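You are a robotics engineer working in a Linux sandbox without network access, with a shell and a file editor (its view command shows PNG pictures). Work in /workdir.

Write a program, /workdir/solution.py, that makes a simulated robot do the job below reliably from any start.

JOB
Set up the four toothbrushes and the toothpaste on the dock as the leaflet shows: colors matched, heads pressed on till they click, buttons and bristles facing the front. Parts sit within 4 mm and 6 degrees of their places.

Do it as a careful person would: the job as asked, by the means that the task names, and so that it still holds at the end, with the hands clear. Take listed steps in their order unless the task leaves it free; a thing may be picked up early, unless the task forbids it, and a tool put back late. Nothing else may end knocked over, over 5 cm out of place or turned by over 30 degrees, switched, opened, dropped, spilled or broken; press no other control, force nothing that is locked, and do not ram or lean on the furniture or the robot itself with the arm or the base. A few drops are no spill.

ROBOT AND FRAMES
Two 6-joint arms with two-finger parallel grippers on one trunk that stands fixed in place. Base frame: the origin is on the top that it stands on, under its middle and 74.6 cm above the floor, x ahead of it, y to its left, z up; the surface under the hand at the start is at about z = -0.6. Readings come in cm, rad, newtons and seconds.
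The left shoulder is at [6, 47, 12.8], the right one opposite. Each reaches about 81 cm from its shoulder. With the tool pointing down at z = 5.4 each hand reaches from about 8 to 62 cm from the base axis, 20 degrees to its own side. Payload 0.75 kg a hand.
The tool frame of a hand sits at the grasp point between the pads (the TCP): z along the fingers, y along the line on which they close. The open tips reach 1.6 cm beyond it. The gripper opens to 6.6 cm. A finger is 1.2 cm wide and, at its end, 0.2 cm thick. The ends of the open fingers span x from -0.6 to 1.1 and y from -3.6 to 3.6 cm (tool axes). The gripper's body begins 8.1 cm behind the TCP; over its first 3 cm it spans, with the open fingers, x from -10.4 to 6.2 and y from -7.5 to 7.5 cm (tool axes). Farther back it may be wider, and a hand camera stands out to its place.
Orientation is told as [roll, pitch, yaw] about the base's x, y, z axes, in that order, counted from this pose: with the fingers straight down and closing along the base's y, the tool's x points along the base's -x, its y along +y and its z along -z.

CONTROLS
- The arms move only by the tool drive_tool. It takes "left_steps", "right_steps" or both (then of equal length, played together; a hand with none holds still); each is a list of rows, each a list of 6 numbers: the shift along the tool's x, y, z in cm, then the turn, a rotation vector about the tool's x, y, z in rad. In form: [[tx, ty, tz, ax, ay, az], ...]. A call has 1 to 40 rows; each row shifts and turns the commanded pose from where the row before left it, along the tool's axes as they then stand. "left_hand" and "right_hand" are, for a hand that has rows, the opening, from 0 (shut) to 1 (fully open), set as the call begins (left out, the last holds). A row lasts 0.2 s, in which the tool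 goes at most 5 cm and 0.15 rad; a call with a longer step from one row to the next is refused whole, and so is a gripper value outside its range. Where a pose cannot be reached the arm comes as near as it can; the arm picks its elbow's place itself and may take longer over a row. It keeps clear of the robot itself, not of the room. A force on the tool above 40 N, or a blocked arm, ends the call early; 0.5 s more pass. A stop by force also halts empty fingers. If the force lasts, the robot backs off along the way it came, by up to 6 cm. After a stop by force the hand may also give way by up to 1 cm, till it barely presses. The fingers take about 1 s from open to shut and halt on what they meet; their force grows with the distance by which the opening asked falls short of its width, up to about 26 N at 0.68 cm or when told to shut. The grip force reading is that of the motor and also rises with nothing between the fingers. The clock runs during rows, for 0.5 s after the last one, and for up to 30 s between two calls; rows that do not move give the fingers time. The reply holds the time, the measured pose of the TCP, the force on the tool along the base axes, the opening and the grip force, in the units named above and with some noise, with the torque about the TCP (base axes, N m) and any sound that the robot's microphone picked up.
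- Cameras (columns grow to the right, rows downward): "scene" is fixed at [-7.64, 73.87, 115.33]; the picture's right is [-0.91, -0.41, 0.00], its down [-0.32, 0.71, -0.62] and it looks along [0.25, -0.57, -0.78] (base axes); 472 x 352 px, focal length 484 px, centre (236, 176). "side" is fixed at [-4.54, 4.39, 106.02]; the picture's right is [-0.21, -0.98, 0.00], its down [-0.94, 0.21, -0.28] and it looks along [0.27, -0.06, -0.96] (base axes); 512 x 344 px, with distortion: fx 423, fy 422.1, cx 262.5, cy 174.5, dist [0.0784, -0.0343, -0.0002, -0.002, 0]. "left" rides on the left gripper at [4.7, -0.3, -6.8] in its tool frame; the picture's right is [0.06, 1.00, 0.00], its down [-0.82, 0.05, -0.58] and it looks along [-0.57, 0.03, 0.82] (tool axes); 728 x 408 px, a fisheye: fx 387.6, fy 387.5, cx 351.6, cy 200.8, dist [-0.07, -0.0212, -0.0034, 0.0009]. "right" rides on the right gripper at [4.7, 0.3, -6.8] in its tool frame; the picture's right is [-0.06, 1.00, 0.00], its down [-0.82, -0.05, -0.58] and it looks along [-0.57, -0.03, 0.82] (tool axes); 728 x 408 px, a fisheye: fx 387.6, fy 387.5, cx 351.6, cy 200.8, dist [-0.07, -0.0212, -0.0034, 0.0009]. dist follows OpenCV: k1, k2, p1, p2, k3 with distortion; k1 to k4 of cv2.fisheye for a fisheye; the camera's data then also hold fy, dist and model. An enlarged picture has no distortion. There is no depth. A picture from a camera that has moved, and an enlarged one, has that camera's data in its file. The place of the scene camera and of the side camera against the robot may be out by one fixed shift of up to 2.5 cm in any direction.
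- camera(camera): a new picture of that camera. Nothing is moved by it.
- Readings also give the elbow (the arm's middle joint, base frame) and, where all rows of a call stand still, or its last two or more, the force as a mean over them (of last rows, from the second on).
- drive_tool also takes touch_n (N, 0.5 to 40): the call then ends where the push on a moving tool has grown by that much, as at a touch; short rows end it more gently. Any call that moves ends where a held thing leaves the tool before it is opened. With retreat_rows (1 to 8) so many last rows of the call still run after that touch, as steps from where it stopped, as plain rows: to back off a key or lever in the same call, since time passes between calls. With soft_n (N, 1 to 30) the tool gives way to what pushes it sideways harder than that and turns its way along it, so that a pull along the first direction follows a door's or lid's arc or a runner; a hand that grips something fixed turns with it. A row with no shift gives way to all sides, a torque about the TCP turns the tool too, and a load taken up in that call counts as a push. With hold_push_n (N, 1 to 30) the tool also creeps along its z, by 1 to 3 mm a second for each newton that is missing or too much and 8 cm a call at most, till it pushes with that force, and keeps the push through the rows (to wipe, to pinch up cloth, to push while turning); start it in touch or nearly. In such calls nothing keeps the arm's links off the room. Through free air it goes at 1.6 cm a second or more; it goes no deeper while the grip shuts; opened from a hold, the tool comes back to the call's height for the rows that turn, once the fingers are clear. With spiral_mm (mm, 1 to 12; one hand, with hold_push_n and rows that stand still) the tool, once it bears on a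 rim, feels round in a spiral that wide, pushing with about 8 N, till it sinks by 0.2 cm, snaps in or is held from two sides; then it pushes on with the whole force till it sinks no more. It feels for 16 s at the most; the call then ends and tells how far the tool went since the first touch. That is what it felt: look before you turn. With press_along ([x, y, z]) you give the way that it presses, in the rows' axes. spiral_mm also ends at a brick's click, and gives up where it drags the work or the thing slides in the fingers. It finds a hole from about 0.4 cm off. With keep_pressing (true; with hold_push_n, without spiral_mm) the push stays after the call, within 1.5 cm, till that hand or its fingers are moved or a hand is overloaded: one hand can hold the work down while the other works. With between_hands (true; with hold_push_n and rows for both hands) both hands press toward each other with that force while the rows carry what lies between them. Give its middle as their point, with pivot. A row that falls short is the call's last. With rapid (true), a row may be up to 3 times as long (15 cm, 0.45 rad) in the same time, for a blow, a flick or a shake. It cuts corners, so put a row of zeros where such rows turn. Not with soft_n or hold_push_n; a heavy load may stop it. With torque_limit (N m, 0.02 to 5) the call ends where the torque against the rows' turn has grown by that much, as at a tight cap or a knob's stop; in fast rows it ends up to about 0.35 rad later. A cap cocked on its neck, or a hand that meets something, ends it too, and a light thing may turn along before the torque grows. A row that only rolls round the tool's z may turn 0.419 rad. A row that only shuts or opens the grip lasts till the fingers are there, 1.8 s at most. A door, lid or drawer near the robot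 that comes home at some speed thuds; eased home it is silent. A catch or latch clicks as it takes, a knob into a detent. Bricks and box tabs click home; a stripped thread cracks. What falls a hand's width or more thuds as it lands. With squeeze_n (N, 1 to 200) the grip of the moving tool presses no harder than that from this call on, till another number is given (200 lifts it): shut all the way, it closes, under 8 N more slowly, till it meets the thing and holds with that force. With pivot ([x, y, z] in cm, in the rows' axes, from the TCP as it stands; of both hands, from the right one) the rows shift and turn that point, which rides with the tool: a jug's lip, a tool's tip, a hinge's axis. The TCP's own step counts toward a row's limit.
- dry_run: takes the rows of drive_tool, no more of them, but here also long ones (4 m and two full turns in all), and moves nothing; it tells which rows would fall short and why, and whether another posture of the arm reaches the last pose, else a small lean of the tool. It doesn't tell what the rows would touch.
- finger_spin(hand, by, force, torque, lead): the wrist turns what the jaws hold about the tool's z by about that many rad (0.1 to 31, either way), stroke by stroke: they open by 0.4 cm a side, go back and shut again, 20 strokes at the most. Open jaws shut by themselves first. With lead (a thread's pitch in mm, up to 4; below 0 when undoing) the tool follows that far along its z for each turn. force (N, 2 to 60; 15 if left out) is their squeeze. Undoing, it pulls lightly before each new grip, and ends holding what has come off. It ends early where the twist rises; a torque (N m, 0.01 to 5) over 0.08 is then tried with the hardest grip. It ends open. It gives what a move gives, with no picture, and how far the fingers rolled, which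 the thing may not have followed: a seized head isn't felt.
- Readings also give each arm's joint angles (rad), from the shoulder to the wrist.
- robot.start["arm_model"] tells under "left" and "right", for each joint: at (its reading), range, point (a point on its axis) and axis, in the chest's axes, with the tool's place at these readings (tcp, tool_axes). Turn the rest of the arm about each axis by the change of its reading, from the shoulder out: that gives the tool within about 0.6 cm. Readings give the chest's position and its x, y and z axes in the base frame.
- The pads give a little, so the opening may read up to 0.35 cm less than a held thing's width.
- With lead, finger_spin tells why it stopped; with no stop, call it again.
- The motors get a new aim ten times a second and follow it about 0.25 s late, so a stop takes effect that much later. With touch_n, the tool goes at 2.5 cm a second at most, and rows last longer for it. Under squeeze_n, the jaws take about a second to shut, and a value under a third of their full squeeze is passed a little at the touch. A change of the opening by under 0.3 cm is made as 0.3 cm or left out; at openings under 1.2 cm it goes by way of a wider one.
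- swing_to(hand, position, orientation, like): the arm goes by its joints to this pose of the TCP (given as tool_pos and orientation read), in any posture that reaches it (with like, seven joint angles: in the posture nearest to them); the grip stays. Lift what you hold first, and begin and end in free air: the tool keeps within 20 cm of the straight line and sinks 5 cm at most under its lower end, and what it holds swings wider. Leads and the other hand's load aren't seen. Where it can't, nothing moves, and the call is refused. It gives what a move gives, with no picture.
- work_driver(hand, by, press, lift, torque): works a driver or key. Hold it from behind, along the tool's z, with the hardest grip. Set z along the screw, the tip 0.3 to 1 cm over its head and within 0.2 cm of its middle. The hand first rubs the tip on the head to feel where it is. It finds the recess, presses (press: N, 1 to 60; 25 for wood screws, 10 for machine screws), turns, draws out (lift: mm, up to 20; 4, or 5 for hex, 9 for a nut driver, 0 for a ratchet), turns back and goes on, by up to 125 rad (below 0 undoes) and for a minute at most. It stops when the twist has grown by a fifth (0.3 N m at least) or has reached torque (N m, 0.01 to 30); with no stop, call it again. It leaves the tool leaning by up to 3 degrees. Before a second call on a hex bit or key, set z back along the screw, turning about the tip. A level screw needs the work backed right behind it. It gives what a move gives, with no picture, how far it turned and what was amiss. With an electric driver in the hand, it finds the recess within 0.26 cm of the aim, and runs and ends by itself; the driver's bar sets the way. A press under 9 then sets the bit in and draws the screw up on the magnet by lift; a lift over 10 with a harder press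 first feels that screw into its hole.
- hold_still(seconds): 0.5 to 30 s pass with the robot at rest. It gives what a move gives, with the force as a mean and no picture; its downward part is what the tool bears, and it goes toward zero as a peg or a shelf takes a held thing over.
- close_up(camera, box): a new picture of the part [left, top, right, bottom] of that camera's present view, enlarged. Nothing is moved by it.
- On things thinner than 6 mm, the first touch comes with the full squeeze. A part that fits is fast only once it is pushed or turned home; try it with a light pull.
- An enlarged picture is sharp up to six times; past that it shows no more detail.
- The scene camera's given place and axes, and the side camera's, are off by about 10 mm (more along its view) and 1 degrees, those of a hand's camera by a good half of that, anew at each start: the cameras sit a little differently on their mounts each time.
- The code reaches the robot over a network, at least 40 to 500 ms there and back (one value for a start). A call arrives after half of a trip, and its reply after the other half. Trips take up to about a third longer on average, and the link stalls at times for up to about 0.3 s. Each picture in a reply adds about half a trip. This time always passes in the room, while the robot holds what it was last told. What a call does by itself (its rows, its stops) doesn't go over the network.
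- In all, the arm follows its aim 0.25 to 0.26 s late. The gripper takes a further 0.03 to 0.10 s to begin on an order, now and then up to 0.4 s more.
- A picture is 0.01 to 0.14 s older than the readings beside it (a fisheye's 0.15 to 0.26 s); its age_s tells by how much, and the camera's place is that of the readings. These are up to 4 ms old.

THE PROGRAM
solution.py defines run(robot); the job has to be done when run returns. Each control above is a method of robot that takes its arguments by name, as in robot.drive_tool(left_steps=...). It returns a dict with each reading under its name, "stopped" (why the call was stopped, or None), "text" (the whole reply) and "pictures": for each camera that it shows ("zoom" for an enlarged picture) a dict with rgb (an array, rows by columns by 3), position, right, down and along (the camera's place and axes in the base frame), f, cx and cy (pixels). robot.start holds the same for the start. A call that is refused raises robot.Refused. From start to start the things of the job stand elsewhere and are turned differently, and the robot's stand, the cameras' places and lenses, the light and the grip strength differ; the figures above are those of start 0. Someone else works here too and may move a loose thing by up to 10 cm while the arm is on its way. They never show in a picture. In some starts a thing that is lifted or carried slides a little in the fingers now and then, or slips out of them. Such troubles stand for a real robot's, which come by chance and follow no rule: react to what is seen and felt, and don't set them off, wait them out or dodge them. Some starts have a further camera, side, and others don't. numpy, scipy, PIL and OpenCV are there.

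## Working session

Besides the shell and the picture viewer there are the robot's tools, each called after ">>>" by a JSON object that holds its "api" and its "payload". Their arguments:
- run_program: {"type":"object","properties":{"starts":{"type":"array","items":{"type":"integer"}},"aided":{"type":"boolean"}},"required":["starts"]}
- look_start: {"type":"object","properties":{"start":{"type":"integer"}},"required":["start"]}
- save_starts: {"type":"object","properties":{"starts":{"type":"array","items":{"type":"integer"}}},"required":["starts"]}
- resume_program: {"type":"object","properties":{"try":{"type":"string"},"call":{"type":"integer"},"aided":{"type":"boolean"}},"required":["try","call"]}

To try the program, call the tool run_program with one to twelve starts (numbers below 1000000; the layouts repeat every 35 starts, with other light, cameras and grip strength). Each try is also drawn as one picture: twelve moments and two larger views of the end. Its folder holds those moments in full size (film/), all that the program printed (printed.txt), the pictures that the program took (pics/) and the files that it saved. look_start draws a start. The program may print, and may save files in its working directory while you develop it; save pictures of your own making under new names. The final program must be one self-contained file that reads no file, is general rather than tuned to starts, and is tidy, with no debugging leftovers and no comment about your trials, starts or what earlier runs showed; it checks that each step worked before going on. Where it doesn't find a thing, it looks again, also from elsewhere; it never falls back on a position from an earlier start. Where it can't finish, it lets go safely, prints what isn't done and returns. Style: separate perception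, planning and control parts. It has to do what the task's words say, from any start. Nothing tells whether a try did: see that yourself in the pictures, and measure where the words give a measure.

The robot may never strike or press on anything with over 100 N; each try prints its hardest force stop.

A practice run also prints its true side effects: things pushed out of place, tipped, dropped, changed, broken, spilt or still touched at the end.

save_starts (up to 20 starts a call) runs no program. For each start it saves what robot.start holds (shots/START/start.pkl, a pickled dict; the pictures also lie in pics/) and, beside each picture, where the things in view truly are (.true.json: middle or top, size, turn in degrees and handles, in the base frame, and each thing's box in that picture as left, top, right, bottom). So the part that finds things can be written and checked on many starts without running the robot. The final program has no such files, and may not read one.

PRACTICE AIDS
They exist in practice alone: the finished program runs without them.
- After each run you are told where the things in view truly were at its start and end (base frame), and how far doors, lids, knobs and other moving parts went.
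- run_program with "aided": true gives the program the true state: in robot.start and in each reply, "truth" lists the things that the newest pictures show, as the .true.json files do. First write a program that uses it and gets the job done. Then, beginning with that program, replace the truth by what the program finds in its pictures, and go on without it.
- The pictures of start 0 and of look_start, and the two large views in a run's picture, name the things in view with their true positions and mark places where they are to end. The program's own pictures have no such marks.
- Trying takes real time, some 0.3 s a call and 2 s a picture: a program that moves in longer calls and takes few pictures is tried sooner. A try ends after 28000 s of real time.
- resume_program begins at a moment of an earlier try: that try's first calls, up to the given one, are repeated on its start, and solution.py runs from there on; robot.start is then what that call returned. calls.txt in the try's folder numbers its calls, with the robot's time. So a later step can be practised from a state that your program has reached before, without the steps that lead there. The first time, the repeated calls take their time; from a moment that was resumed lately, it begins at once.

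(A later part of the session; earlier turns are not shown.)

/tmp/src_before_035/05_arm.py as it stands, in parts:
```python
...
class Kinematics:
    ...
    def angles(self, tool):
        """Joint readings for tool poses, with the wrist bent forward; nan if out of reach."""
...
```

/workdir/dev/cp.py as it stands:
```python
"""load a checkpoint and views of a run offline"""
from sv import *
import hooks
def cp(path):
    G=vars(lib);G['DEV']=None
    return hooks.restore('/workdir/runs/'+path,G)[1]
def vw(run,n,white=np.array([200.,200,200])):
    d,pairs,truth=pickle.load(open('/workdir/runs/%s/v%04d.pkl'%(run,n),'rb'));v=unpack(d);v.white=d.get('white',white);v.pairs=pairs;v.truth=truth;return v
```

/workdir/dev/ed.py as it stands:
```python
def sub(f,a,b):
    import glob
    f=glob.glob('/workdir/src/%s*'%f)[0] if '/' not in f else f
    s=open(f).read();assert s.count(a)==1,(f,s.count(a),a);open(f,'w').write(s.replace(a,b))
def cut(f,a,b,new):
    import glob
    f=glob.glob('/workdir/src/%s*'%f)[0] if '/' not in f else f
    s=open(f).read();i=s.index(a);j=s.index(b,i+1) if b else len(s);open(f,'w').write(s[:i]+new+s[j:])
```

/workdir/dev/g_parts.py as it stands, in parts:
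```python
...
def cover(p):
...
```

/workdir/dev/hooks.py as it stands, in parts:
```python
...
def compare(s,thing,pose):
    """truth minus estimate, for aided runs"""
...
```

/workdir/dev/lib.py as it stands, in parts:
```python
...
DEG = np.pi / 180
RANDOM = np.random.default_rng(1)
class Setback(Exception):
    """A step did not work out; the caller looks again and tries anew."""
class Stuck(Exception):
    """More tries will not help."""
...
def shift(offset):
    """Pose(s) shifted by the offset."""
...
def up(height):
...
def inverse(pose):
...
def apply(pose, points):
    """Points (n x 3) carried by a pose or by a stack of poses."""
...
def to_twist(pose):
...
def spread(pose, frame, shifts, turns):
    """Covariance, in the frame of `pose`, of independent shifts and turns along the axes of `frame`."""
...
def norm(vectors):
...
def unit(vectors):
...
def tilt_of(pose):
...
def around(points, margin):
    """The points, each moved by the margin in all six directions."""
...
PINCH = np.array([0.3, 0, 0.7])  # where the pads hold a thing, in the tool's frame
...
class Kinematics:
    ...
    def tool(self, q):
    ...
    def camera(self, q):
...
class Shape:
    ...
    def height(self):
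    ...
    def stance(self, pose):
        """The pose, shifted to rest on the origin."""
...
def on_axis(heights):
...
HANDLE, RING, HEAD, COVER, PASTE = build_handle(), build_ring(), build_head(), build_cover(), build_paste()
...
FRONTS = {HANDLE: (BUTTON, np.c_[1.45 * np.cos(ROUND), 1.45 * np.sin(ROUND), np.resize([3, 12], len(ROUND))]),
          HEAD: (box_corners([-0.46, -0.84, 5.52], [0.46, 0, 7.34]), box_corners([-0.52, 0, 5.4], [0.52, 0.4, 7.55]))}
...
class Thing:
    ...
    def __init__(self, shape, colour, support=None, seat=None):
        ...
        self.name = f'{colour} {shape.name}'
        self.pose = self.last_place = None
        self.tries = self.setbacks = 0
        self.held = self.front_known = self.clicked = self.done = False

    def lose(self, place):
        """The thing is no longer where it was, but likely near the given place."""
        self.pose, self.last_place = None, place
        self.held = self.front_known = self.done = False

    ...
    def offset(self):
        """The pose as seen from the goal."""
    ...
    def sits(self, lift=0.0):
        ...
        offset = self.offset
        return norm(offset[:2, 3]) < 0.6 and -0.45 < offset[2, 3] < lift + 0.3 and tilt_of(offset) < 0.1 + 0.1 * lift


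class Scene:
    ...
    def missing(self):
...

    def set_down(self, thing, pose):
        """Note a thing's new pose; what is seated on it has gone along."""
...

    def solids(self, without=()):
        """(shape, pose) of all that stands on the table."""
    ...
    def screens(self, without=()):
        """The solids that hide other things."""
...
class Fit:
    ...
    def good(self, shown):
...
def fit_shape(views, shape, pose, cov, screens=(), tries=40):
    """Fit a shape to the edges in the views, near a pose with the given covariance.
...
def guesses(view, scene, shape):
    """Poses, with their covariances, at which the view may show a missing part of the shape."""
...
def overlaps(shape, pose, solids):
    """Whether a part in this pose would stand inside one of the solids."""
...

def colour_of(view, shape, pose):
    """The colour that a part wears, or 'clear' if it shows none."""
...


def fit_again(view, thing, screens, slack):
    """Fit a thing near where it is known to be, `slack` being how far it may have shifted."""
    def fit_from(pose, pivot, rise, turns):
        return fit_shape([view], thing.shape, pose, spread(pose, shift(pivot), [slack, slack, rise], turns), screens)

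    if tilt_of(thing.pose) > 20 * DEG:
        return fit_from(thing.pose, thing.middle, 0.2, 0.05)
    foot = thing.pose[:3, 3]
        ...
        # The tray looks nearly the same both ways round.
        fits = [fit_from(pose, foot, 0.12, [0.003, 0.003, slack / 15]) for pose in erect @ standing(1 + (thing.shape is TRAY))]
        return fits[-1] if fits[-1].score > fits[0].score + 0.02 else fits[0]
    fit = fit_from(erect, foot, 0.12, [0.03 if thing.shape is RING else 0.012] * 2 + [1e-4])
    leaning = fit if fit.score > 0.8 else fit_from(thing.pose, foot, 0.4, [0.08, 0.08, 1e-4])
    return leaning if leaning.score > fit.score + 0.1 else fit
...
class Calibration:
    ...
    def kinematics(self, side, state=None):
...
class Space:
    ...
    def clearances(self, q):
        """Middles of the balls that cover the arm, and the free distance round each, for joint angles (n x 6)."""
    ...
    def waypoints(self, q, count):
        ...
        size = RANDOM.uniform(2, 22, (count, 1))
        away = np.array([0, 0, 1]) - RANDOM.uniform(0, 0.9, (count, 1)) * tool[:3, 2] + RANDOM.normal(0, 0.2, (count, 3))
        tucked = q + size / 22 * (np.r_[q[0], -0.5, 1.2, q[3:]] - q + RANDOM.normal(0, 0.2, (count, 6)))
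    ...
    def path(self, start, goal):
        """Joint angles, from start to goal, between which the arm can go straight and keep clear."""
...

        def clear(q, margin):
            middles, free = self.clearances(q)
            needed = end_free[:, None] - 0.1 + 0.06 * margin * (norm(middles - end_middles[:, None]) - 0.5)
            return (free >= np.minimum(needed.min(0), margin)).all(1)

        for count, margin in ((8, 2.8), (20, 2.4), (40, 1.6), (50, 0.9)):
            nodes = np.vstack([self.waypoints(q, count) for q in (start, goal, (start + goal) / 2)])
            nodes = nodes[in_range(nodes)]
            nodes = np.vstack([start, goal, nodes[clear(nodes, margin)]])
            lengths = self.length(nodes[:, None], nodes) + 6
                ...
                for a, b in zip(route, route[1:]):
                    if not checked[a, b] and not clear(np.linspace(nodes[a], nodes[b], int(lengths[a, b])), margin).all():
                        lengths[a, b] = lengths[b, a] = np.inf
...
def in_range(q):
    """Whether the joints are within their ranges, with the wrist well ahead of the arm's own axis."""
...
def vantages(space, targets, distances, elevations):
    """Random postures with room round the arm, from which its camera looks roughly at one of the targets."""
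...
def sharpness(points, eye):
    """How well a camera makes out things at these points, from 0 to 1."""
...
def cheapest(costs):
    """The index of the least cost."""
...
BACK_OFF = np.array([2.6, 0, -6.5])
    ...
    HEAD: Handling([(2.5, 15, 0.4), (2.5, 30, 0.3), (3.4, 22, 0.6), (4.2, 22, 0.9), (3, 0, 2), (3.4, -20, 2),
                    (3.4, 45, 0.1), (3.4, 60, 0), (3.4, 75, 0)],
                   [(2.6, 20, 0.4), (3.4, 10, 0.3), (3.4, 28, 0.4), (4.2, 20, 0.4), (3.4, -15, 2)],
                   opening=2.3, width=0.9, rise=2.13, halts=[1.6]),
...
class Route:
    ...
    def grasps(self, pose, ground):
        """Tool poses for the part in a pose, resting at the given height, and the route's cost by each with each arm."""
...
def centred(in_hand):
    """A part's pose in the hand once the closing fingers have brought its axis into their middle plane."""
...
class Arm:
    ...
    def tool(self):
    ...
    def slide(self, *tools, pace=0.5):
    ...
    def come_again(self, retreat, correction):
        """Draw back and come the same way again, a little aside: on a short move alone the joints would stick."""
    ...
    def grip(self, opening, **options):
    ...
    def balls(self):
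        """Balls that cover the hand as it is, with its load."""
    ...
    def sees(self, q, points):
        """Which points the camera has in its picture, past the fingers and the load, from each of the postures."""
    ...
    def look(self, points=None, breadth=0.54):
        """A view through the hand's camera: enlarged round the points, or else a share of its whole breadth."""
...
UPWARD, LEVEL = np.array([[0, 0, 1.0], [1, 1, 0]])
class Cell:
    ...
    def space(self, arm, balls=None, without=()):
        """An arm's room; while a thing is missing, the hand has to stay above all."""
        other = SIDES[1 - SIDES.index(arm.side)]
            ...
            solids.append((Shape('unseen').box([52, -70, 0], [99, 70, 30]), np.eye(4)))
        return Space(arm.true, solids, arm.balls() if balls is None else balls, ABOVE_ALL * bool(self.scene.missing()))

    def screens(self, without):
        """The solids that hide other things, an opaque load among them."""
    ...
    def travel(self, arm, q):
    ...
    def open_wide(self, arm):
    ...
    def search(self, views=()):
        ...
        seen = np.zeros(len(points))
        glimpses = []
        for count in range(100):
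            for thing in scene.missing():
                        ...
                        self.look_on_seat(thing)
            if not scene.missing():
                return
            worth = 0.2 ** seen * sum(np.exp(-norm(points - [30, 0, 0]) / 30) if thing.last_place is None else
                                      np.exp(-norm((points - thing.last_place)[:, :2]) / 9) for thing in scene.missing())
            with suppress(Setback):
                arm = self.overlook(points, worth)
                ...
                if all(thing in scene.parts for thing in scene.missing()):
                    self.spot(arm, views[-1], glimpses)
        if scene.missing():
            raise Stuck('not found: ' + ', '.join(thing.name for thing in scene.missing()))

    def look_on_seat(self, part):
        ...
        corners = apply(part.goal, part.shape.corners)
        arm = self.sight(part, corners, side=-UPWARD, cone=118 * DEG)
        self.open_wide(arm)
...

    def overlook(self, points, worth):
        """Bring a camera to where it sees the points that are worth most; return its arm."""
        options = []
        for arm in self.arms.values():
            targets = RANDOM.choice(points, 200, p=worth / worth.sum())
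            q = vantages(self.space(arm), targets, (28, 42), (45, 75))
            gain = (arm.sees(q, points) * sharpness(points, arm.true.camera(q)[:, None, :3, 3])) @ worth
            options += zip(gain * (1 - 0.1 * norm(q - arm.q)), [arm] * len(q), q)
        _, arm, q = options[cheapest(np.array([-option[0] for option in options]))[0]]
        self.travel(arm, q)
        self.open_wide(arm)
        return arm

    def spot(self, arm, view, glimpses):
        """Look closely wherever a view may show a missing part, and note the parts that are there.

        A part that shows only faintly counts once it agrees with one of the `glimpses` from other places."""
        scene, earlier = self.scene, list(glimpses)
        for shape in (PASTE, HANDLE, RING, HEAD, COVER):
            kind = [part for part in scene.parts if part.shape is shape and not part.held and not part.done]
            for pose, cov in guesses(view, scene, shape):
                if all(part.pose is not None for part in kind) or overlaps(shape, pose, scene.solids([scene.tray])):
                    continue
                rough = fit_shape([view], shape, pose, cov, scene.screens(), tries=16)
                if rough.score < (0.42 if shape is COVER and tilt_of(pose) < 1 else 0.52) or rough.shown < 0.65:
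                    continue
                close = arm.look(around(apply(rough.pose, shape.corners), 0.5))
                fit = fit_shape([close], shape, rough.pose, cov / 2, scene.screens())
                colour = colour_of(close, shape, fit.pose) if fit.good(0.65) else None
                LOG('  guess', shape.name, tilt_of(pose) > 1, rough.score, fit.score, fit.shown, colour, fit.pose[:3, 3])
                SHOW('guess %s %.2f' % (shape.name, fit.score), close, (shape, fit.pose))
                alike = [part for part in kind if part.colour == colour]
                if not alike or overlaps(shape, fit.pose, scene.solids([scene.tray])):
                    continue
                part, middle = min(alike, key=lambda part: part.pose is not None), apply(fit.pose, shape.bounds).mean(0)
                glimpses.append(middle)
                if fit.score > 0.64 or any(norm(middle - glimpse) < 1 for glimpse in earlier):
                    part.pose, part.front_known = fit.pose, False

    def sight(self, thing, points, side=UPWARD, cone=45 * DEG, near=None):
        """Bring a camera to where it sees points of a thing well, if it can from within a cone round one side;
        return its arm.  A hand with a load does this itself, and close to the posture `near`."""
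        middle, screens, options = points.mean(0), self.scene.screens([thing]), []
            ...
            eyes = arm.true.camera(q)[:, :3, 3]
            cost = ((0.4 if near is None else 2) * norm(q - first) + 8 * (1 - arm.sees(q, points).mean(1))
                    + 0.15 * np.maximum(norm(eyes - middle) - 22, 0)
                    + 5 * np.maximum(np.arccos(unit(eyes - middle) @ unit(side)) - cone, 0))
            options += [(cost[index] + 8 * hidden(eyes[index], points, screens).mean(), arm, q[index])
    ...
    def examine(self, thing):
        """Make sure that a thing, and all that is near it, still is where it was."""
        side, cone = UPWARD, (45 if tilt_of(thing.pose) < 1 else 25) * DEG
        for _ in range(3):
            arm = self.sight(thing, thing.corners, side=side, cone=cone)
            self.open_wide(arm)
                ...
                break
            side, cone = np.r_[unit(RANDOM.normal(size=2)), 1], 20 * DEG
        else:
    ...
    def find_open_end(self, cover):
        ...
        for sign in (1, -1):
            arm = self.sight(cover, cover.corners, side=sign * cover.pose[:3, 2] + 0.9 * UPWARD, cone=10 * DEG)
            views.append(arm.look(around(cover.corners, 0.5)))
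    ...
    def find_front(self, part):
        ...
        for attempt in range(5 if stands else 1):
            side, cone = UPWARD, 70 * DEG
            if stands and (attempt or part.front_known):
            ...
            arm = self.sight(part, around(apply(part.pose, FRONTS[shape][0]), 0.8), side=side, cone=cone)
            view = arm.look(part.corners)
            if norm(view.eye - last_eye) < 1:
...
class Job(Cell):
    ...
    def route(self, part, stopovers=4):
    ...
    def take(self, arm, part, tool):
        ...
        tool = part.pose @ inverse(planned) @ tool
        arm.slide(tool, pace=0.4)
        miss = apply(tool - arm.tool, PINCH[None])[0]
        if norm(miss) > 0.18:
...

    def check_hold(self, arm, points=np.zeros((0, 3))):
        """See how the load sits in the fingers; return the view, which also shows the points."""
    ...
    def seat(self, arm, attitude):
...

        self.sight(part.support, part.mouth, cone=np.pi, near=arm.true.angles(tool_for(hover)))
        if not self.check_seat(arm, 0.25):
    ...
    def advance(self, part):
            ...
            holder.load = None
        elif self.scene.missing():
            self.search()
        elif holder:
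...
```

```bash
cd /workdir && sed -n '/^def finger_hulls/,$p' src/05_arm.py; grep -n "^PINCH" src/*; cat > /tmp/t.py <<'E'
import sys; sys.path.insert(0,'/workdir/dev')
from cp import *
c=cp('034_start5/cp0099.pkl');p=c.scene.steps[2][1]
for t in c.scene.parts:
    if t.shape in (RING,HANDLE): t.pose=up(-50)
T=inverse(c.scene.tray.pose)
for t in c.scene.steps[2]+c.scene.steps[3]: print(t.name,apply(T@t.pose,on_axis([0,t.shape.height])).round(1).tolist(),apply(t.pose,on_axis([0,t.shape.height])).round(1).tolist())
print(c.scene.bases['right'][:3,3])
r=c.route(p,4);tools,cost=r.grasps(p.pose,0);print(np.sort(cost.ravel())[:3])
sp=r.spaces['right'];lv=np.abs(tools[...,2,1])<.06;idx=np.argwhere(lv);out=[]
for i in idx:
    t=tools[tuple(i)];poses=np.stack([t@shift(BACK_OFF),t@shift(BACK_OFF/2),t,up(3.5)@t]);q=sp.kinematics.angles(poses)
    if in_range(q).all():
        f=sp.clearances(q)[1];out.append((f.min().round(2),i.tolist(),np.unravel_index(f.argmin(),f.shape),round(np.arcsin(-t[2,2])/DEG)))
print(len(idx),len(out),len(sp.balls))
for o in sorted(out,key=lambda o:-o[0])[:8]: print(o[0],o[1],list(map(int,o[2])),o[3],sp.balls[o[2][1]] if o[2][1]<len(sp.balls) else '')
E
python3 /tmp/t.py
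```

```text
def finger_hulls(opening):
    """Corners of the convex pieces of both fingers, in the tool's frame."""
    slices = [(1.65, -0.25, 0.85, 0, 0.25), (-3.2, -2.3, 2.2, 0.4, 2.5), (-4.6, -2.9, 3.2, 0.5, 2.7),
              (-7.5, -2, 2.3, 0.3, 2.7)]
    return [np.array([[x, side * (y + opening / 2), z] for z, *span in pair for x in span[:2] for y in span[2:]])
            for pair in zip(slices, slices[1:]) for side in (1, -1)]
src/05_arm.py:9:PINCH = np.array([0.3, 0, 0.7])  # where the pads hold a thing, in the tool's frame
blue head [[-3.3, -5.8, 1.8], [-10.8, -6.5, 1.0]] [[23.5, -27.1, 1.9], [24.1, -19.6, 1.1]]
pink head [[10.1, -1.8, 1.4], [14.5, -7.9, 0.3]] [[25.2, -41.0, 1.5], [18.5, -44.3, 0.4]]
green head [[-15.9, -6.0, 0.7], [-19.0, 0.9, 0.4]] [[25.4, -14.7, 0.8], [32.8, -12.8, 0.5]]
orange head [[2.5, -5.6, 0.9], [2.5, -5.6, 8.5]] [[22.7, -32.8, 0.9], [22.7, -32.8, 8.5]]
clear cover [[-18.9, 4.7, -0.4], [-18.9, 4.7, 8.0]] [[36.4, -13.5, -0.3], [36.4, -13.5, 8.1]]
clear cover [[1.0, -13.4, -0.5], [0.9, -13.4, 7.9]] [[15.3, -30.1, -0.4], [15.3, -30.0, 8.0]]
clear cover [[-2.5, 18.7, -0.2], [-2.5, 18.6, 8.2]] [[47.5, -32.0, -0.1], [47.4, -32.0, 8.3]]
clear cover [[9.1, 8.5, 1.2], [12.7, 16.1, 1.8]] [[35.6, -41.8, 1.3], [42.4, -46.6, 1.9]]
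[  5.99 -47.     0.  ]
[inf inf inf]
140 16 51
-0.35 [0, 0, 13] [2, 2] 84 [-0.15  1.45  0.9   0.35]
-0.35 [1, 0, 13] [2, 2] 84 [-0.15  1.45  0.9   0.35]
-0.35 [2, 0, 5] [2, 25] 79 [ 0.65 -1.45  0.9   0.35]
-0.35 [2, 0, 13] [2, 2] 84 [-0.15  1.45  0.9   0.35]
-0.35 [3, 0, 13] [2, 2] 84 [-0.15  1.45  0.9   0.35]
-0.35 [4, 0, 5] [2, 25] 79 [ 0.65 -1.45  0.9   0.35]
-0.35 [4, 0, 13] [2, 2] 84 [-0.15  1.45  0.9   0.35]
-1.8 [2, 0, 4] [2, 63] 81 
```

```bash
cd /workdir && cat > /tmp/e4.py <<'E'
from ed import sub,cut
sub('55','''                    (3.4, 45, 0.1), (3.4, 60, 0), (3.4, 75, 0)],
                   [(2.6, 20, 0.4), (3.4, 10, 0.3), (3.4, 28, 0.4), (4.2, 20, 0.4), (3.4, -15, 2)],''',
'''                    (3.4, 45, 0.1), (3.4, 60, 0), (3.4, 75, 0), (1.8, 10, 3), (1.8, -20, 3), (4.8, 5, 3), (4.8, -20, 3)],
                   [(2.6, 20, 0.4), (3.4, 10, 0.3), (3.4, 28, 0.4), (4.2, 20, 0.4), (3.4, -15, 2),
                    (1.8, -15, 3), (4.8, -15, 3)],''')
sub('50','''        def clear(q, margin):
            middles, free = self.clearances(q)
            needed = end_free[:, None] - 0.1 + 0.06''','''        def clear(q):
            middles, free = self.clearances(q)
            needed = end_free[:, None] - give + 0.06''')
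sub('50','for count, margin in ((8, 2.8), (20, 2.4), (40, 1.6), (50, 0.9)):','''# Each round tries more waypoints, with less margin in the open and more give where the ends are cramped.
        for count, margin, give in ((8, 2.8, 0.1), (20, 2.4, 0.1), (40, 1.6, 0.1), (60, 0.9, 0.15), (60, 0.9, 0.9)):''')
sub('50','nodes[clear(nodes, margin)]','nodes[clear(nodes)]')
sub('50','int(lengths[a, b])), margin)','int(lengths[a, b])))')
sub('50','''        away = np.array([0, 0, 1]) - RANDOM.uniform(0, 0.9, (count, 1)) * tool[:3, 2] + RANDOM.normal(0, 0.2, (count, 3))''',
'''        away = RANDOM.normal([0, 0, 1], 0.1 + count / 150, (count, 3)) - RANDOM.uniform(0, 0.9, (count, 1)) * tool[:3, 2]''')
sub('15','        self.pose = self.last_place = None\n','''        self.pose = self.last_place = None
        self.glimpse = None  # the direction from which it was seen, as long as that was the only one
''')
sub('15','self.pose, self.last_place = None, place\n','self.pose, self.last_place, self.glimpse = None, place, None\n')
sub('15','''    def set_down(''','''    def uncertain(self):
        """The things that are missing, or were seen from one side only."""
        return self.missing() + [part for part in self.parts if part.glimpse is not None]

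    def set_down(''')
sub('80','while a thing is missing, the hand','while a thing\'s place is uncertain, the hand')
sub('80','bool(self.scene.missing())','bool(self.scene.uncertain())')
sub('80','        glimpses = []\n','')
sub('80','''            if not scene.missing():
                return
            worth = 0.2 ** seen * sum(np.exp(-norm(points - [30, 0, 0]) / 30) if thing.last_place is None else
                                      np.exp(-norm((points - thing.last_place)[:, :2]) / 9) for thing in scene.missing())
''','''            if not scene.uncertain():
                return
            worth = 0.2 ** seen * sum(np.exp(-norm(points - [30, 0, 0]) / 30) if thing.last_place is None else
                                      np.exp(-norm((points - thing.last_place)[:, :2]) / 9) for thing in scene.missing())
''')
sub('80','''                    self.spot(arm, views[-1], glimpses)
        if scene.missing():
            raise Stuck('not found: ' + ', '.join(thing.name for thing in scene.missing()))''','''                    self.confirm(arm)
                    self.spot(arm, views[-1])
        raise Stuck('not found: ' + ', '.join(thing.name for thing in scene.uncertain()))''')
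cut('80','    def overlook','    def sight','''    def overlook(self, points, worth):
        """Bring a camera to where it sees the points that are worth most, and glimpsed parts anew; return its arm."""
        glimpsed = [part for part in self.scene.parts if part.glimpse is not None]
        sides = np.vstack([0 * points] + [part.glimpse for part in glimpsed])
        points = np.vstack([points] + [part.middle for part in glimpsed])
        worth = np.r_[worth / (worth.sum() or 1), np.full(len(glimpsed), 0.03)]
        options = []
        for arm in self.arms.values():
            q = vantages(self.space(arm), RANDOM.choice(points, 200, p=worth / worth.sum()), (28, 42), (45, 75))
            eyes = arm.true.camera(q)[:, None, :3, 3]
            ways = unit(eyes - points)
            anew = ((ways * sides).sum(2) < 0.93) & (ways[..., 2] * norm(sides) < 0.92)
            gain = (arm.sees(q, points) * sharpness(points, eyes) * anew) @ worth
            options += zip(gain * RANDOM.uniform(0.9, 1, len(q)) * (1 - 0.1 * norm(q - arm.q)), [arm] * len(q), q)
        _, arm, q = options[cheapest(np.array([-option[0] for option in options]))[0]]
        self.travel(arm, q)
        self.open_wide(arm)
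        return arm

    def confirm(self, arm):
        """Keep or drop the glimpsed parts that a camera now sees from another side."""
        eye = arm.true.camera(arm.q)[:3, 3]
        for part in self.scene.parts:
            if (part.glimpse is not None and unit(eye - part.middle) @ part.glimpse < 0.96
                    and not end_on(part.shape, part.pose, eye) and arm.sees(arm.q[None], part.corners).mean() > 0.6):
                view = arm.look(around(part.corners, 1))
                fit = fit_again(view, part, self.scene.screens([part]), 0.5, 0.3)
                LOG('  confirm', part.name, fit.score, fit.shown, (fit.pose - part.pose)[:3, 3], DEV.compare(part, fit.pose))
                SHOW('confirm', view, (part.shape, fit.pose))
                if fit.good(0.5):
                    part.pose, part.glimpse = fit.pose, None
                elif fit.shown > 0.6:
                    part.lose(part.last_place)

    def spot(self, arm, view):
        """Look closely wherever a view may show a missing part, and note the parts that are there."""
        scene = self.scene
        for shape in (PASTE, HANDLE, RING, HEAD, COVER):
            kind = [part for part in scene.parts if part.shape is shape and not part.held and not part.done]
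            for pose, cov in guesses(view, scene, shape):
                if (all(part.pose is not None for part in kind) or end_on(shape, pose, view.eye)
                        or overlaps(shape, pose, scene.solids([scene.tray]))):
                    continue
                rough = fit_shape([view], shape, pose, cov, scene.screens(), tries=16)
                if rough.score < (0.42 if shape is COVER and tilt_of(pose) < 1 else 0.52) or rough.shown < 0.65:
                    continue
                close = arm.look(around(apply(rough.pose, shape.corners), 0.5))
                fit = fit_shape([close], shape, rough.pose, cov / 2, scene.screens())
                colour = colour_of(close, shape, fit.pose) if fit.good(0.65) else None
                LOG('  guess', shape.name, tilt_of(pose) > 1, rough.score, fit.score, fit.shown, colour, fit.pose[:3, 3])
                SHOW('guess %s %.2f' % (shape.name, fit.score), close, (shape, fit.pose))
                alike = [part for part in kind if part.colour == colour]
                if alike and not overlaps(shape, fit.pose, scene.solids([scene.tray])):
                    part = min(alike, key=lambda part: part.pose is not None)
                    part.pose, part.front_known = fit.pose, False
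                    part.glimpse = unit(view.eye - part.middle)

''')
sub('37','def colour_of(','''def end_on(shape, pose, eye):
    """Whether a long part is seen so nearly along its axis that any round thing would pass for it."""
    return shape is not RING and abs(unit(apply(inverse(pose), eye[None])[0])[2]) > 0.95


def colour_of(''')
sub('37','''def fit_again(view, thing, screens, slack):
    """Fit a thing near where it is known to be, `slack` being how far it may have shifted."""
    def fit_from(pose, pivot, rise, turns):
        return fit_shape([view], thing.shape, pose, spread(pose, shift(pivot), [slack, slack, rise], turns), screens)
''','''def fit_again(view, thing, screens, slack, rise=0.12):
    """Fit a thing near where it is known to be; it may be off by `slack` to the sides and by `rise` in height."""
    def fit_from(pose, pivot, more, turns):
        return fit_shape([view], thing.shape, pose, spread(pose, shift(pivot), [slack, slack, rise + more], turns), screens)
''')
sub('37','thing.middle, 0.2, 0.05','thing.middle, 0.08, 0.05')
sub('37','fit_from(pose, foot, 0.12,','fit_from(pose, foot, 0,')
sub('37','fit_from(erect, foot, 0.12,','fit_from(erect, foot, 0,')
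sub('37','fit_from(thing.pose, foot, 0.4,','fit_from(thing.pose, foot, 0.28,')
# views as bands round a side
sub('80','''    def sight(self, thing, points, side=UPWARD, cone=45 * DEG, near=None):
        """Bring a camera to where it sees points of a thing well, if it can from within a cone round one side;
        return its arm.''','''    def sight(self, thing, points, side=UPWARD, degrees=(0, 180), near=None):
        """Bring a camera to where it sees points of a thing well, if it can from so many degrees off one side;
        return its arm.''')
sub('80','''            cost = ((0.4 if near is None else 2) * norm(q - first) + 8 * (1 - arm.sees(q, points).mean(1))
                    + 0.15 * np.maximum(norm(eyes - middle) - 22, 0)
                    + 5 * np.maximum(np.arccos(unit(eyes - middle) @ unit(side)) - cone, 0))''','''            off = np.arccos(unit(eyes - middle) @ unit(side)) / DEG
            cost = ((0.4 if near is None else 2) * norm(q - first) + 8 * (1 - arm.sees(q, points).mean(1))
                    + 0.15 * np.maximum(norm(eyes - middle) - 22, 0) + 0.09 * np.abs(off - np.clip(off, *degrees)))''')
sub('80','side=-UPWARD, cone=118 * DEG','degrees=(62, 90)')
sub('80','side, cone = UPWARD, (45 if tilt_of(thing.pose) < 1 else 25) * DEG','side, degrees = UPWARD, (25, 48) if tilt_of(thing.pose) < 1 else (0, 25)')
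sub('80','thing.corners, side=side, cone=cone','thing.corners, side, degrees')
sub('80','side, cone = np.r_[unit(RANDOM.normal(size=2)), 1], 20 * DEG','side, degrees = np.r_[unit(RANDOM.normal(size=2)), 1], (0, 20)')
sub('80','side=sign * cover.pose[:3, 2] + 0.9 * UPWARD, cone=10 * DEG','sign * cover.pose[:3, 2] + 0.9 * UPWARD, (0, 10)')
cut('80','            side, cone = UPWARD, 70 * DEG','            view = arm.look(part.corners)','''            side, degrees = UPWARD, (25 * stands, 70)
            if stands and (attempt or part.front_known):
                side, degrees = (0.45 if shape is HANDLE else 2.2) * UPWARD - part.pose[:3, 1], (0, 30)
            arm = self.sight(part, around(apply(part.pose, FRONTS[shape][0]), 0.8), side, degrees)
''')
sub('90','cone=np.pi, near','near')
cut('90','        arm.slide(tool, pace=0.4)\n','    def check_hold','''        try:
            self.close_in(arm, tool)
            arm.grip(0, squeeze_n=handling.squeeze)
            LOG('  shut', arm.width, arm.reply[arm.side + '_grasp_force'])
            if abs(arm.width - handling.width) > 0.6:
                raise Setback(f'the fingers missed the {part.name}')
        except Setback:
            arm.grip(handling.opening)
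            arm.slide(tool @ shift(BACK_OFF))
            raise
        arm.load, arm.in_hand = part, centred(inverse(arm.tool) @ part.pose)
        arm.stance, arm.hitches = part.shape.stance(part.pose), 0
        part.held, part.pose = True, None

    def close_in(self, arm, tool):
        """Bring the open fingers round a part, without leaning on whatever they may meet."""
        def miss():
            return apply(tool - arm.tool, PINCH[None])[0]

        arm.slide(tool, pace=0.4)
        if norm(miss()) > 0.9:
            raise Setback('something is in the way of the fingers')
        if norm(miss()) > 0.18:
            arm.come_again(tool[:3, :3] @ BACK_OFF / 2, np.clip(miss(), -0.3, 0.3))
        if norm(miss()) > 0.35:
            arm.slide(up(0.05) @ arm.tool)
        LOG('  at', to_twist(inverse(tool) @ arm.tool))

''')
sub('90','        elif self.scene.missing():\n            self.search()','        elif self.scene.uncertain():\n            self.search()')
sub('15','-0.45 < offset[2, 3] < lift + 0.3','-0.45 < offset[2, 3] < lift + 0.25')
E
PYTHONPATH=dev python3 /tmp/e4.py && python3 dev/build.py e_step && python3 dev/mock.py '035_start12' && python3 dev/mock.py '034_start5'; grep -n "cone" src/[89]*
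```

```text
035_start12 sim 865 cpu 26 {'PICK': 18, 'TWIST': 4, 'SETBACK': 0} {'handle': 0.7, 'ring': 0.6, 'head': 5.5, 'cover': 3.5, 'toothpaste': 1.1} []
034_start5 sim 889 cpu 18 {'PICK': 17, 'TWIST': 6, 'SETBACK': 0} {'handle': 0.7, 'ring': 0.5, 'head': 7.5, 'cover': 1.3, 'toothpaste': 0.3} []
```

>>> {"api": "run_program", "payload": {"starts": [0,1,2,4,6,7], "aided": true}}

```text
start 0: the program ran to its end; ended at 1649 s after 883 calls; force stops 0; side effects: none; picture: runs/037_start0/film.png
truly, at the start (base frame, cm): charging dock middle [31.5, 2.5, 1.5], turned -102.0 degrees; toothbrush handle middle [16.7, 20.8, 6.9], turned -98.0 degrees; marker ring middle [29.2, -30.6, 1.2], turned -90.0 degrees; head cover middle [43.3, -22.2, 3.6], turned 163.0 degrees; toothbrush handle middle [25.1, 27.3, 6.9], turned -61.0 degrees; marker ring middle [29.1, -19.6, 1.2], turned -90.0 degrees; head cover middle [30.1, -45.7, 3.6], turned -96.0 degrees; toothbrush handle middle [38.7, 41.4, 6.9], turned -101.0 degrees; marker ring middle [29.2, -36.1, 1.2], turned -90.0 degrees; head cover middle [7.4, -30.9, 3.6], turned -145.0 degrees; toothbrush handle middle [25.4, 33.6, 6.9], turned -94.0 degrees; marker ring middle [29.2, -25.1, 1.2], turned -90.0 degrees; head cover middle [17.6, -5.9, 3.6], turned 34.0 degrees; toothpaste dispenser middle [36.5, 28.1, 6.5], turned -177.0 degrees; brush head middle [21.8, -24.8, 0.7], turned -77.0 degrees; brush head middle [23.7, -36.2, 4.0], turned -90.0 degrees
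truly, at the end (base frame, cm): charging dock middle [31.5, 2.5, 1.5], turned -102.0 degrees; toothbrush handle middle [34.1, 14.7, 8.3], turned -100.0 degrees; marker ring middle [34.1, 14.7, 13.4], turned -140.0 degrees; head cover middle [31.5, 3.0, 17.9], turned -83.0 degrees; toothbrush handle middle [32.8, 8.9, 8.3], turned -103.0 degrees; marker ring middle [32.8, 8.9, 13.4], turned -162.0 degrees; head cover middle [32.8, 8.9, 17.9], turned 174.0 degrees; toothbrush handle middle [31.6, 3.0, 8.3], turned -101.0 degrees; marker ring middle [31.5, 3.0, 13.4], turned -171.0 degrees; head cover middle [30.4, -2.9, 17.9], turned 43.0 degrees; toothbrush handle middle [30.4, -2.9, 8.3], turned -102.0 degrees; marker ring middle [30.4, -2.9, 13.4], turned -103.0 degrees; head cover middle [34.1, 14.8, 17.9], turned 116.0 degrees; toothpaste dispenser middle [29.1, -9.4, 7.9], turned -69.0 degrees; brush head middle [34.1, 14.7, 17.6], turned -100.0 degrees; brush head middle [32.8, 8.9, 17.6], turned -105.0 degrees
Trying anew: the pink ring does not go on
Trying anew: the clear cover has moved
END

start 1: the program ran to its end; ended at 1109 s after 672 calls; force stops 0; side effects: none; picture: runs/037_start1/film.png
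truly, at the start (base frame, cm): charging dock middle [33.5, 3.6, 1.6], turned -82.0 degrees; toothbrush handle middle [22.3, 33.5, 7.0], turned -112.0 degrees; marker ring middle [37.2, -30.5, 1.2], turned -82.0 degrees; head cover middle [20.0, -7.3, 3.7], turned 3.0 degrees; toothbrush handle middle [29.7, 23.2, 7.0], turned -77.0 degrees; marker ring middle [35.7, -19.6, 1.2], turned -82.0 degrees; head cover middle [54.6, -38.6, 3.7], turned -155.0 degrees; toothbrush handle middle [32.8, 38.6, 7.0], turned -78.0 degrees; marker ring middle [37.9, -36.0, 1.2], turned -82.0 degrees; head cover middle [53.3, -20.7, 3.7], turned 103.0 degrees; toothbrush handle middle [39.8, 31.4, 7.0], turned -98.0 degrees; marker ring middle [36.4, -25.1, 1.2], turned -82.0 degrees; head cover middle [46.9, -44.4, 3.7], turned 5.0 degrees; toothpaste dispenser middle [38.0, 39.2, 6.6], turned 86.0 degrees; brush head middle [29.5, -17.5, 0.7], turned -32.0 degrees; brush head middle [32.5, -36.7, 4.1], turned -82.0 degrees
truly, at the end (base frame, cm): charging dock middle [33.5, 3.6, 1.6], turned -82.0 degrees; toothbrush handle middle [31.7, 16.0, 8.4], turned -81.0 degrees; marker ring middle [31.7, 16.0, 13.4], turned 75.0 degrees; head cover middle [20.0, -7.3, 3.7], turned 3.0 degrees; toothbrush handle middle [32.5, 10.0, 8.4], turned -82.0 degrees; marker ring middle [32.6, 9.9, 13.4], turned -134.0 degrees; head cover middle [54.6, -38.6, 3.7], turned -155.0 degrees; toothbrush handle middle [33.3, 4.1, 8.4], turned -84.0 degrees; marker ring middle [33.3, 4.1, 13.4], turned 122.0 degrees; head cover middle [53.3, -20.7, 3.7], turned 103.0 degrees; toothbrush handle middle [34.2, -1.9, 8.4], turned -82.0 degrees; marker ring middle [34.2, -1.8, 13.4], turned -176.0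 degrees; head cover middle [46.9, -44.4, 3.7], turned 5.0 degrees; toothpaste dispenser middle [38.0, 39.2, 6.6], turned 86.0 degrees; brush head middle [29.5, -17.5, 0.7], turned -29.0 degrees; brush head middle [32.5, 10.0, 17.6], turned -83.0 degrees
Trying anew: the blue head cannot be taken where it is
Trying anew: the blue head cannot be taken where it is
Trying anew: the blue head cannot be taken where it is
Trying anew: the blue head cannot be taken where it is
Trying anew: the blue head cannot be taken where it is
Trying anew: the blue head cannot be taken where it is
Trying anew: the blue head cannot be taken where it is
Trying anew: the blue head cannot be taken where it is
Trying anew: the blue head cannot be taken where it is
Trying anew: the blue head cannot be taken where it is
Trying anew: the blue head cannot be taken where it is
^^^^^^^^^^^^^^^^^^^^^^^^^^^^^^^^^
  File "/workdir/dev/hooks.py", line 13, in call
    if s.t>s.limit[0] or s.setbacks>s.limit[1]: s.limit=(9e9,9e9);raise SystemError('dev limit')
                                                                  ^^^^^^^^^^^^^^^^^^^^^^^^^^^^^^
SystemError: dev limit

start 2: the program ran to its end; ended at 1600 s after 1021 calls; force stops 0; side effects: none; picture: runs/037_start2/film.png
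truly, at the start (base frame, cm): charging dock middle [33.1, 7.0, 1.7], turned -49.0 degrees; toothbrush handle middle [19.4, 25.6, 7.1], turned -56.0 degrees; marker ring middle [32.2, -31.0, 1.3], turned -90.0 degrees; head cover middle [16.5, -32.6, 3.8], turned -74.0 degrees; toothbrush handle middle [13.6, 21.7, 7.1], turned -119.0 degrees; marker ring middle [32.2, -20.0, 1.3], turned -90.0 degrees; head cover middle [36.0, -46.0, 3.8], turned 147.0 degrees; toothbrush handle middle [21.2, 32.0, 7.1], turned -120.0 degrees; marker ring middle [32.2, -36.5, 1.3], turned -90.0 degrees; head cover middle [13.5, -19.7, 3.8], turned -153.0 degrees; toothbrush handle middle [39.1, 25.9, 7.1], turned -52.0 degrees; marker ring middle [32.2, -25.5, 1.3], turned -90.0 degrees; head cover middle [41.4, -15.6, 3.8], turned 154.0 degrees; toothpaste dispenser middle [47.2, 30.2, 6.7], turned 23.0 degrees; brush head middle [26.7, -25.5, 4.2], turned -90.0 degrees; brush head middle [25.1, -35.2, 1.1], turned -12.0 degrees
truly, at the end (base frame, cm): charging dock middle [33.1, 7.0, 1.7], turned -49.0 degrees; toothbrush handle middle [24.9, 16.4, 8.5], turned -51.0 degrees; marker ring middle [24.9, 16.4, 13.5], turned -170.0 degrees; head cover middle [32.7, 7.3, 18.1], turned 145.0 degrees; toothbrush handle middle [28.9, 11.9, 8.5], turned -51.0 degrees; marker ring middle [28.8, 11.8, 13.5], turned 29.0 degrees; head cover middle [36.7, 2.7, 18.1], turned -69.0 degrees; toothbrush handle middle [32.7, 7.4, 8.5], turned -48.0 degrees; marker ring middle [32.7, 7.3, 13.5], turned -98.0 degrees; head cover middle [28.9, 11.9, 18.1], turned 146.0 degrees; toothbrush handle middle [36.7, 2.8, 8.5], turned -49.0 degrees; marker ring middle [36.7, 2.8, 13.5], turned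 -150.0 degrees; head cover middle [25.0, 16.5, 18.1], turned 70.0 degrees; toothpaste dispenser middle [41.0, -2.3, 8.1], turned -18.0 degrees; brush head middle [24.9, 16.4, 17.7], turned -49.0 degrees; brush head middle [28.9, 11.9, 17.7], turned -48.0 degrees
Trying anew: the green head does not go on
Trying anew: the teal toothpaste has slid in the fingers
END

start 4: the program ran to its end; ended at 1341 s after 790 calls; force stops 0; side effects: none; picture: runs/037_start4/film.png
truly, at the start (base frame, cm): charging dock middle [29.3, 1.3, 1.7], turned 67.0 degrees; toothbrush handle middle [19.4, 30.6, 7.1], turned -104.0 degrees; marker ring middle [28.6, -30.9, 1.3], turned -96.0 degrees; head cover middle [16.3, -38.2, 3.8], turned -94.0 degrees; toothbrush handle middle [15.1, 18.4, 7.1], turned -80.0 degrees; marker ring middle [29.9, -19.9, 1.3], turned -96.0 degrees; head cover middle [47.7, -41.5, 3.8], turned 71.0 degrees; toothbrush handle middle [25.3, 27.9, 7.1], turned -126.0 degrees; marker ring middle [28.0, -36.3, 1.3], turned -96.0 degrees; head cover middle [3.8, -16.2, 3.8], turned -83.0 degrees; toothbrush handle middle [31.2, 30.5, 7.1], turned -60.0 degrees; marker ring middle [29.2, -25.4, 1.3], turned -96.0 degrees; head cover middle [35.6, -50.6, 3.8], turned 105.0 degrees; toothpaste dispenser middle [51.4, 25.0, 6.7], turned -87.0 degrees; brush head middle [23.8, -24.8, 4.2], turned -96.0 degrees; brush head middle [30.5, -44.9, 0.3], turned 134.0 degrees
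truly, at the end (base frame, cm): charging dock middle [29.3, 1.3, 1.7], turned 67.0 degrees; toothbrush handle middle [24.3, -10.1, 8.5], turned 67.0 degrees; marker ring middle [24.4, -10.1, 13.5], turned -99.0 degrees; head cover middle [16.3, -38.2, 3.8], turned -94.0 degrees; toothbrush handle middle [26.8, -4.6, 8.5], turned 66.0 degrees; marker ring middle [26.8, -4.6, 13.5], turned -107.0 degrees; head cover middle [26.8, -4.6, 18.1], turned 12.0 degrees; toothbrush handle middle [29.1, 0.8, 8.5], turned 66.0 degrees; marker ring middle [29.2, 0.9, 13.5], turned 150.0 degrees; head cover middle [24.3, -10.1, 18.1], turned 162.0 degrees; toothbrush handle middle [31.5, 6.4, 8.5], turned 65.0 degrees; marker ring middle [31.5, 6.4, 13.5], turned 180.0 degrees; head cover middle [29.1, 0.9, 18.1], turned -104.0 degrees; toothpaste dispenser middle [51.4, 25.0, 6.7], turned -87.0 degrees; brush head middle [24.3, -10.1, 17.7], turned 67.0 degrees; brush head middle [26.7, -4.6, 17.7], turned 56.0 degrees
Trying anew: the clear cover cannot be taken where it is
Trying anew: the clear cover cannot be taken where it is
Trying anew: the clear cover cannot be taken where it is
Trying anew: the clear cover cannot be taken where it is
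Trying anew: the clear cover cannot be taken where it is
Trying anew: the clear cover cannot be taken where it is
Trying anew: the clear cover cannot be taken where it is
Trying anew: the clear cover cannot be taken where it is
Trying anew: the clear cover cannot be taken where it is
Trying anew: the clear cover cannot be taken where it is
Trying anew: the clear cover cannot be taken where it is
^^^^^^^^^^^^^^^^^^^^^^^^^^^^^^^^^
  File "/workdir/dev/hooks.py", line 13, in call
    if s.t>s.limit[0] or s.setbacks>s.limit[1]: s.limit=(9e9,9e9);raise SystemError('dev limit')
                                                                  ^^^^^^^^^^^^^^^^^^^^^^^^^^^^^^
SystemError: dev limit

start 6: the program ran to its end; ended at 1460 s after 891 calls; force stops 0; side effects: none; picture: runs/037_start6/film.png
truly, at the start (base frame, cm): charging dock middle [30.3, -9.9, 1.9], turned -67.0 degrees; toothbrush handle middle [10.6, 9.4, 7.3], turned -70.0 degrees; marker ring middle [37.6, -43.0, 1.6], turned -80.0 degrees; head cover middle [6.8, -29.7, 4.0], turned -158.0 degrees; toothbrush handle middle [15.8, 3.2, 7.3], turned -69.0 degrees; marker ring middle [35.8, -32.1, 1.6], turned -80.0 degrees; head cover middle [52.6, -23.2, 4.0], turned -170.0 degrees; toothbrush handle middle [15.5, 13.4, 7.3], turned -96.0 degrees; marker ring middle [38.6, -48.4, 1.6], turned -80.0 degrees; head cover middle [24.1, -55.9, 4.0], turned 75.0 degrees; toothbrush handle middle [24.7, 19.3, 7.3], turned -118.0 degrees; marker ring middle [36.7, -37.5, 1.6], turned -80.0 degrees; head cover middle [54.4, -45.0, 4.0], turned -174.0 degrees; toothpaste dispenser middle [44.3, -3.3, 6.9], turned -55.0 degrees; brush head middle [32.9, -37.7, 1.4], turned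 170.0 degrees; brush head middle [40.7, -59.6, 0.6], turned -1.0 degrees
truly, at the end (base frame, cm): charging dock middle [30.3, -9.9, 1.9], turned -67.0 degrees; toothbrush handle middle [25.4, 1.7, 8.7], turned -67.0 degrees; marker ring middle [25.4, 1.7, 13.8], turned 152.0 degrees; head cover middle [25.4, 1.7, 18.3], turned 77.0 degrees; toothbrush handle middle [27.8, -3.8, 8.7], turned -66.0 degrees; marker ring middle [27.8, -3.9, 13.8], turned -98.0 degrees; head cover middle [30.0, -9.4, 18.3], turned -55.0 degrees; toothbrush handle middle [30.1, -9.4, 8.7], turned -66.0 degrees; marker ring middle [30.1, -9.3, 13.8], turned -15.0 degrees; head cover middle [27.9, -3.8, 18.3], turned -40.0 degrees; toothbrush handle middle [32.4, -14.9, 8.7], turned -68.0 degrees; marker ring middle [32.4, -14.9, 13.8], turned -109.0 degrees; head cover middle [32.4, -14.9, 18.3], turned -144.0 degrees; toothpaste dispenser middle [35.0, -21.1, 8.3], turned -42.0 degrees; brush head middle [25.4, 1.7, 18.0], turned -67.0 degrees; brush head middle [27.8, -3.8, 17.9], turned -67.0 degrees
Trying anew: the orange handle does not go on
END

start 7: the program ran to its end; ended at 873 s after 557 calls; force stops 0; side effects: none; picture: runs/037_start7/film.png
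truly, at the start (base frame, cm): charging dock middle [39.3, 0.7, 2.0], turned -108.0 degrees; toothbrush handle middle [33.6, 21.1, 7.4], turned -120.0 degrees; marker ring middle [38.8, -33.9, 1.6], turned -91.0 degrees; head cover middle [17.6, -8.1, 4.1], turned -17.0 degrees; toothbrush handle middle [21.0, 23.6, 7.4], turned -100.0 degrees; marker ring middle [39.0, -22.9, 1.6], turned -91.0 degrees; head cover middle [59.3, -25.4, 4.1], turned 167.0 degrees; toothbrush handle middle [28.8, 33.8, 7.4], turned -110.0 degrees; marker ring middle [38.7, -39.4, 1.6], turned -91.0 degrees; head cover middle [32.2, -38.1, 4.9], turned 138.0 degrees; toothbrush handle middle [24.8, 14.9, 7.4], turned -77.0 degrees; marker ring middle [38.9, -28.4, 1.6], turned -91.0 degrees; head cover middle [24.9, -14.0, 4.1], turned 145.0 degrees; toothpaste dispenser middle [26.0, -1.2, 7.0], turned -88.0 degrees; brush head middle [34.0, -30.0, 1.4], turned -154.0 degrees; brush head middle [20.0, -43.3, 0.6], turned 140.0 degrees
truly, at the end (base frame, cm): charging dock middle [39.3, 0.7, 2.0], turned -108.0 degrees; toothbrush handle middle [43.0, 12.6, 8.8], turned -110.0 degrees; marker ring middle [43.1, 12.6, 13.8], turned -152.0 degrees; head cover middle [17.6, -8.1, 4.1], turned -17.0 degrees; toothbrush handle middle [41.3, 6.9, 8.8], turned -107.0 degrees; marker ring middle [41.3, 6.9, 13.8], turned -178.0 degrees; head cover middle [59.3, -25.4, 4.1], turned 167.0 degrees; toothbrush handle middle [39.5, 1.2, 8.8], turned -105.0 degrees; marker ring middle [39.5, 1.2, 13.8], turned -124.0 degrees; head cover middle [32.1, -38.2, 4.9], turned 139.0 degrees; toothbrush handle middle [37.6, -4.5, 8.8], turned -106.0 degrees; marker ring middle [37.6, -4.5, 13.8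], turned 132.0 degrees; head cover middle [24.9, -14.0, 4.1], turned 145.0 degrees; toothpaste dispenser middle [26.0, -1.2, 7.0], turned -88.0 degrees; brush head middle [43.0, 12.6, 18.0], turned -108.0 degrees; brush head middle [20.0, -43.3, 0.6], turned 140.0 degrees
Trying anew: the pink head cannot be taken where it is
Trying anew: the pink head cannot be taken where it is
Trying anew: the pink head cannot be taken where it is
Trying anew: the pink head cannot be taken where it is
Trying anew: the pink head cannot be taken where it is
Trying anew: the pink head cannot be taken where it is
Trying anew: the pink head cannot be taken where it is
Trying anew: the pink head cannot be taken where it is
Trying anew: the pink head cannot be taken where it is
Trying anew: the pink head cannot be taken where it is
Trying anew: the pink head cannot be taken where it is
^^^^^^^^^^^^^^^^^^^^^^^^^^^^^^^^^
  File "/workdir/dev/hooks.py", line 13, in call
    if s.t>s.limit[0] or s.setbacks>s.limit[1]: s.limit=(9e9,9e9);raise SystemError('dev limit')
                                                                  ^^^^^^^^^^^^^^^^^^^^^^^^^^^^^^
SystemError: dev limit
```

```bash
cd /workdir; python3 dev/tufts.py 037 | head -8; awk '/PUT pink head/{k=1} k{print} /DONE pink head/{k=0}' runs/037_start4/log.txt | grep -E "skew|TWIST|fine|from|press|turned|front|at \[|shut" | awk '{$2="";$3="";print}' | sed -E 's/([0-9]\.[0-9]{2})[0-9]+/\1/g; s/ +/ /g' | cut -c1-110;  grep -h -B1 "DONE.*head" runs/037*/log.txt | grep -v DONE | head -0; for s in 0 1 2 4 6 7; do awk '/skew/{s=$5" "$7} /DONE.*head/{printf "%s | ", s}' runs/037_start$s/log.txt; echo; done
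```

```text
27 [0.3  0.5  0.94 2.2 ]
-15/37 14/53 -25/40 8/60 -67/46 -18/41 -44/50 106/52 23/38 -50/51 60/33 11/40 -35/54 -18/44 -36/43 -44/55 157/83 -19/42 -27/41 42/56 -41/47 22/48 -81/46 17/48 19/49 -22/49 34/47
538 front 0 0 2.03 2.03
538 from -3.72 25.89
538 fine 0.97 | T [ 0.03 -0. -0.14] tilt 0 dyaw -2.3
540 front 0 34 1.63 1.45
540 from 100.77 21.33
542 front 1 3 2.36 2.12
542 from 50.05 67.84
543 skew -90.97 handle 3.28 False True z 1.50
543 TWIST pink head right 90.97 90.97 rise 0.12 z 1.50 pitch 59.90 [ 1.26 0.14 1.57 -0.40 1.13 1.09 ]
546 at [ 0.05 -0.06 0.06 0.00 0.00 -0. ]
547 shut 0.97 33.1
548 turned [ 0.03 0.06 0.16 -0.00 -0.00 0.00]
553 front 0 0 1.36 1.36
553 from -19.33 42.95
553 fine -0.32 | T [-0.04 -0.01 -0.13] tilt 0 dyaw -2.0
555 front 0 34 1.58 1.39
555 from -18.91 19.79
557 front 1 0 3.32 3.32
557 from -18.44 44.36
557 fine -1.75 | T [-0.22 0.17 -0.16] tilt 3 dyaw -1.6
557 skew -21.37 handle 2.96 True True z 1.56
557 TWIST pink head right 21.37 21.37 rise 0.12 z 1.56 pitch 61.16 [ 0.98 0.08 1.64 0.36 0.98 -0.65]
560 at [ 0.02 -0.00 0.00 -0.00 0.00 0.00]
561 shut 0.97 33.0
562 turned [ 0.00 0.10 0.17 0.00 -0.00 -0.00]
567 front 0 0 1.28 1.28
567 from -26.85 44.06
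567 fine -1.21 | T [ 0.03 -0.1 -0.08] tilt 0 dyaw -0.8
569 front 0 1 1.05 1.00
569 from -36.20 43.17
569 fine -2.75 | T [-0.29 0.21 -0.22] tilt 4 dyaw -2.2
569 skew -1.56 handle 1.75 True True z 1.67
569 TWIST pink head right 1.56 1.56 rise 0 z 1.67 pitch 61.43 [ 1.24 0.14 1.56 -0.35 1.11 0.90]
573 at [ 0.08 -0.02 0.09 0.00 -0.00 -0.00]
574 shut 0.97 33.1
575 turned [-0.05 0.08 -0.07 0.00 0.00 0.00]
576 press 6 [ 0.01 -0.00 -0.18 0.00 0.00 -0.00] [-0.3, 1.6, 8.8] 0.97 None
577 press 12 [-0.05 -0.02 -0.60 -0.00 0.00 -0.00] [0.0, 1.4, 7.7] 0.99 None
578 press 16 [-0.02 -0.02 -0.9 -0.01 0.00 -0.00] [1.2, 3.2, 14.5] 0.99 None
579 press 20 [-0.02 0.04 -1.01 -0.00 -0.00 -0.00] [0.9, 4.2, 19.8] 0.99 None
580 press 23 [-0.08 0.05 -1.20 -0.00 0.00 -0.00] [-0.6, 1.1, 18.7] 0.99 None
581 press 26 [-0.09 -0.01 -1.43 -0.00 0.00 -0.00] [0.3, 4.5, 21.8] 0.99 snap
587 front 0 0 1.31 1.31
587 from -29.41 26.01
587 fine -0.23 | T [-0.07 -0.08 -0.12] tilt 0 dyaw 0.5
589 front 0 1 1.20 1.20
589 from -43.54 54.65
589 fine -0.5 | T [-0.24 0.11 -0.12] tilt 2 dyaw -0.5
589 skew -0.99 handle 1.51 True True z 0.03
19.577 1.863 | -1.083 -1.966 | 0.096 0.426 | 1.16 -0.399 | 
-0.097 -0.931 | 6.176 -3.264 | 0.231 -1.009 | 
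3.204 -2.979 | 3.464 -2.365 | 1.014 3.192 | -1.233 0.902 | 
1.3 -1.981 | -2.571 1.377 | -0.99 1.51 | -1.339 1.819 | 
0.875 -0.825 | -0.995 0.084 | -1.221 0.23 | 0.014 -1.796 | 
2.515 -2.79 | -0.154 2.114 | 1.461 0.497 | 
```

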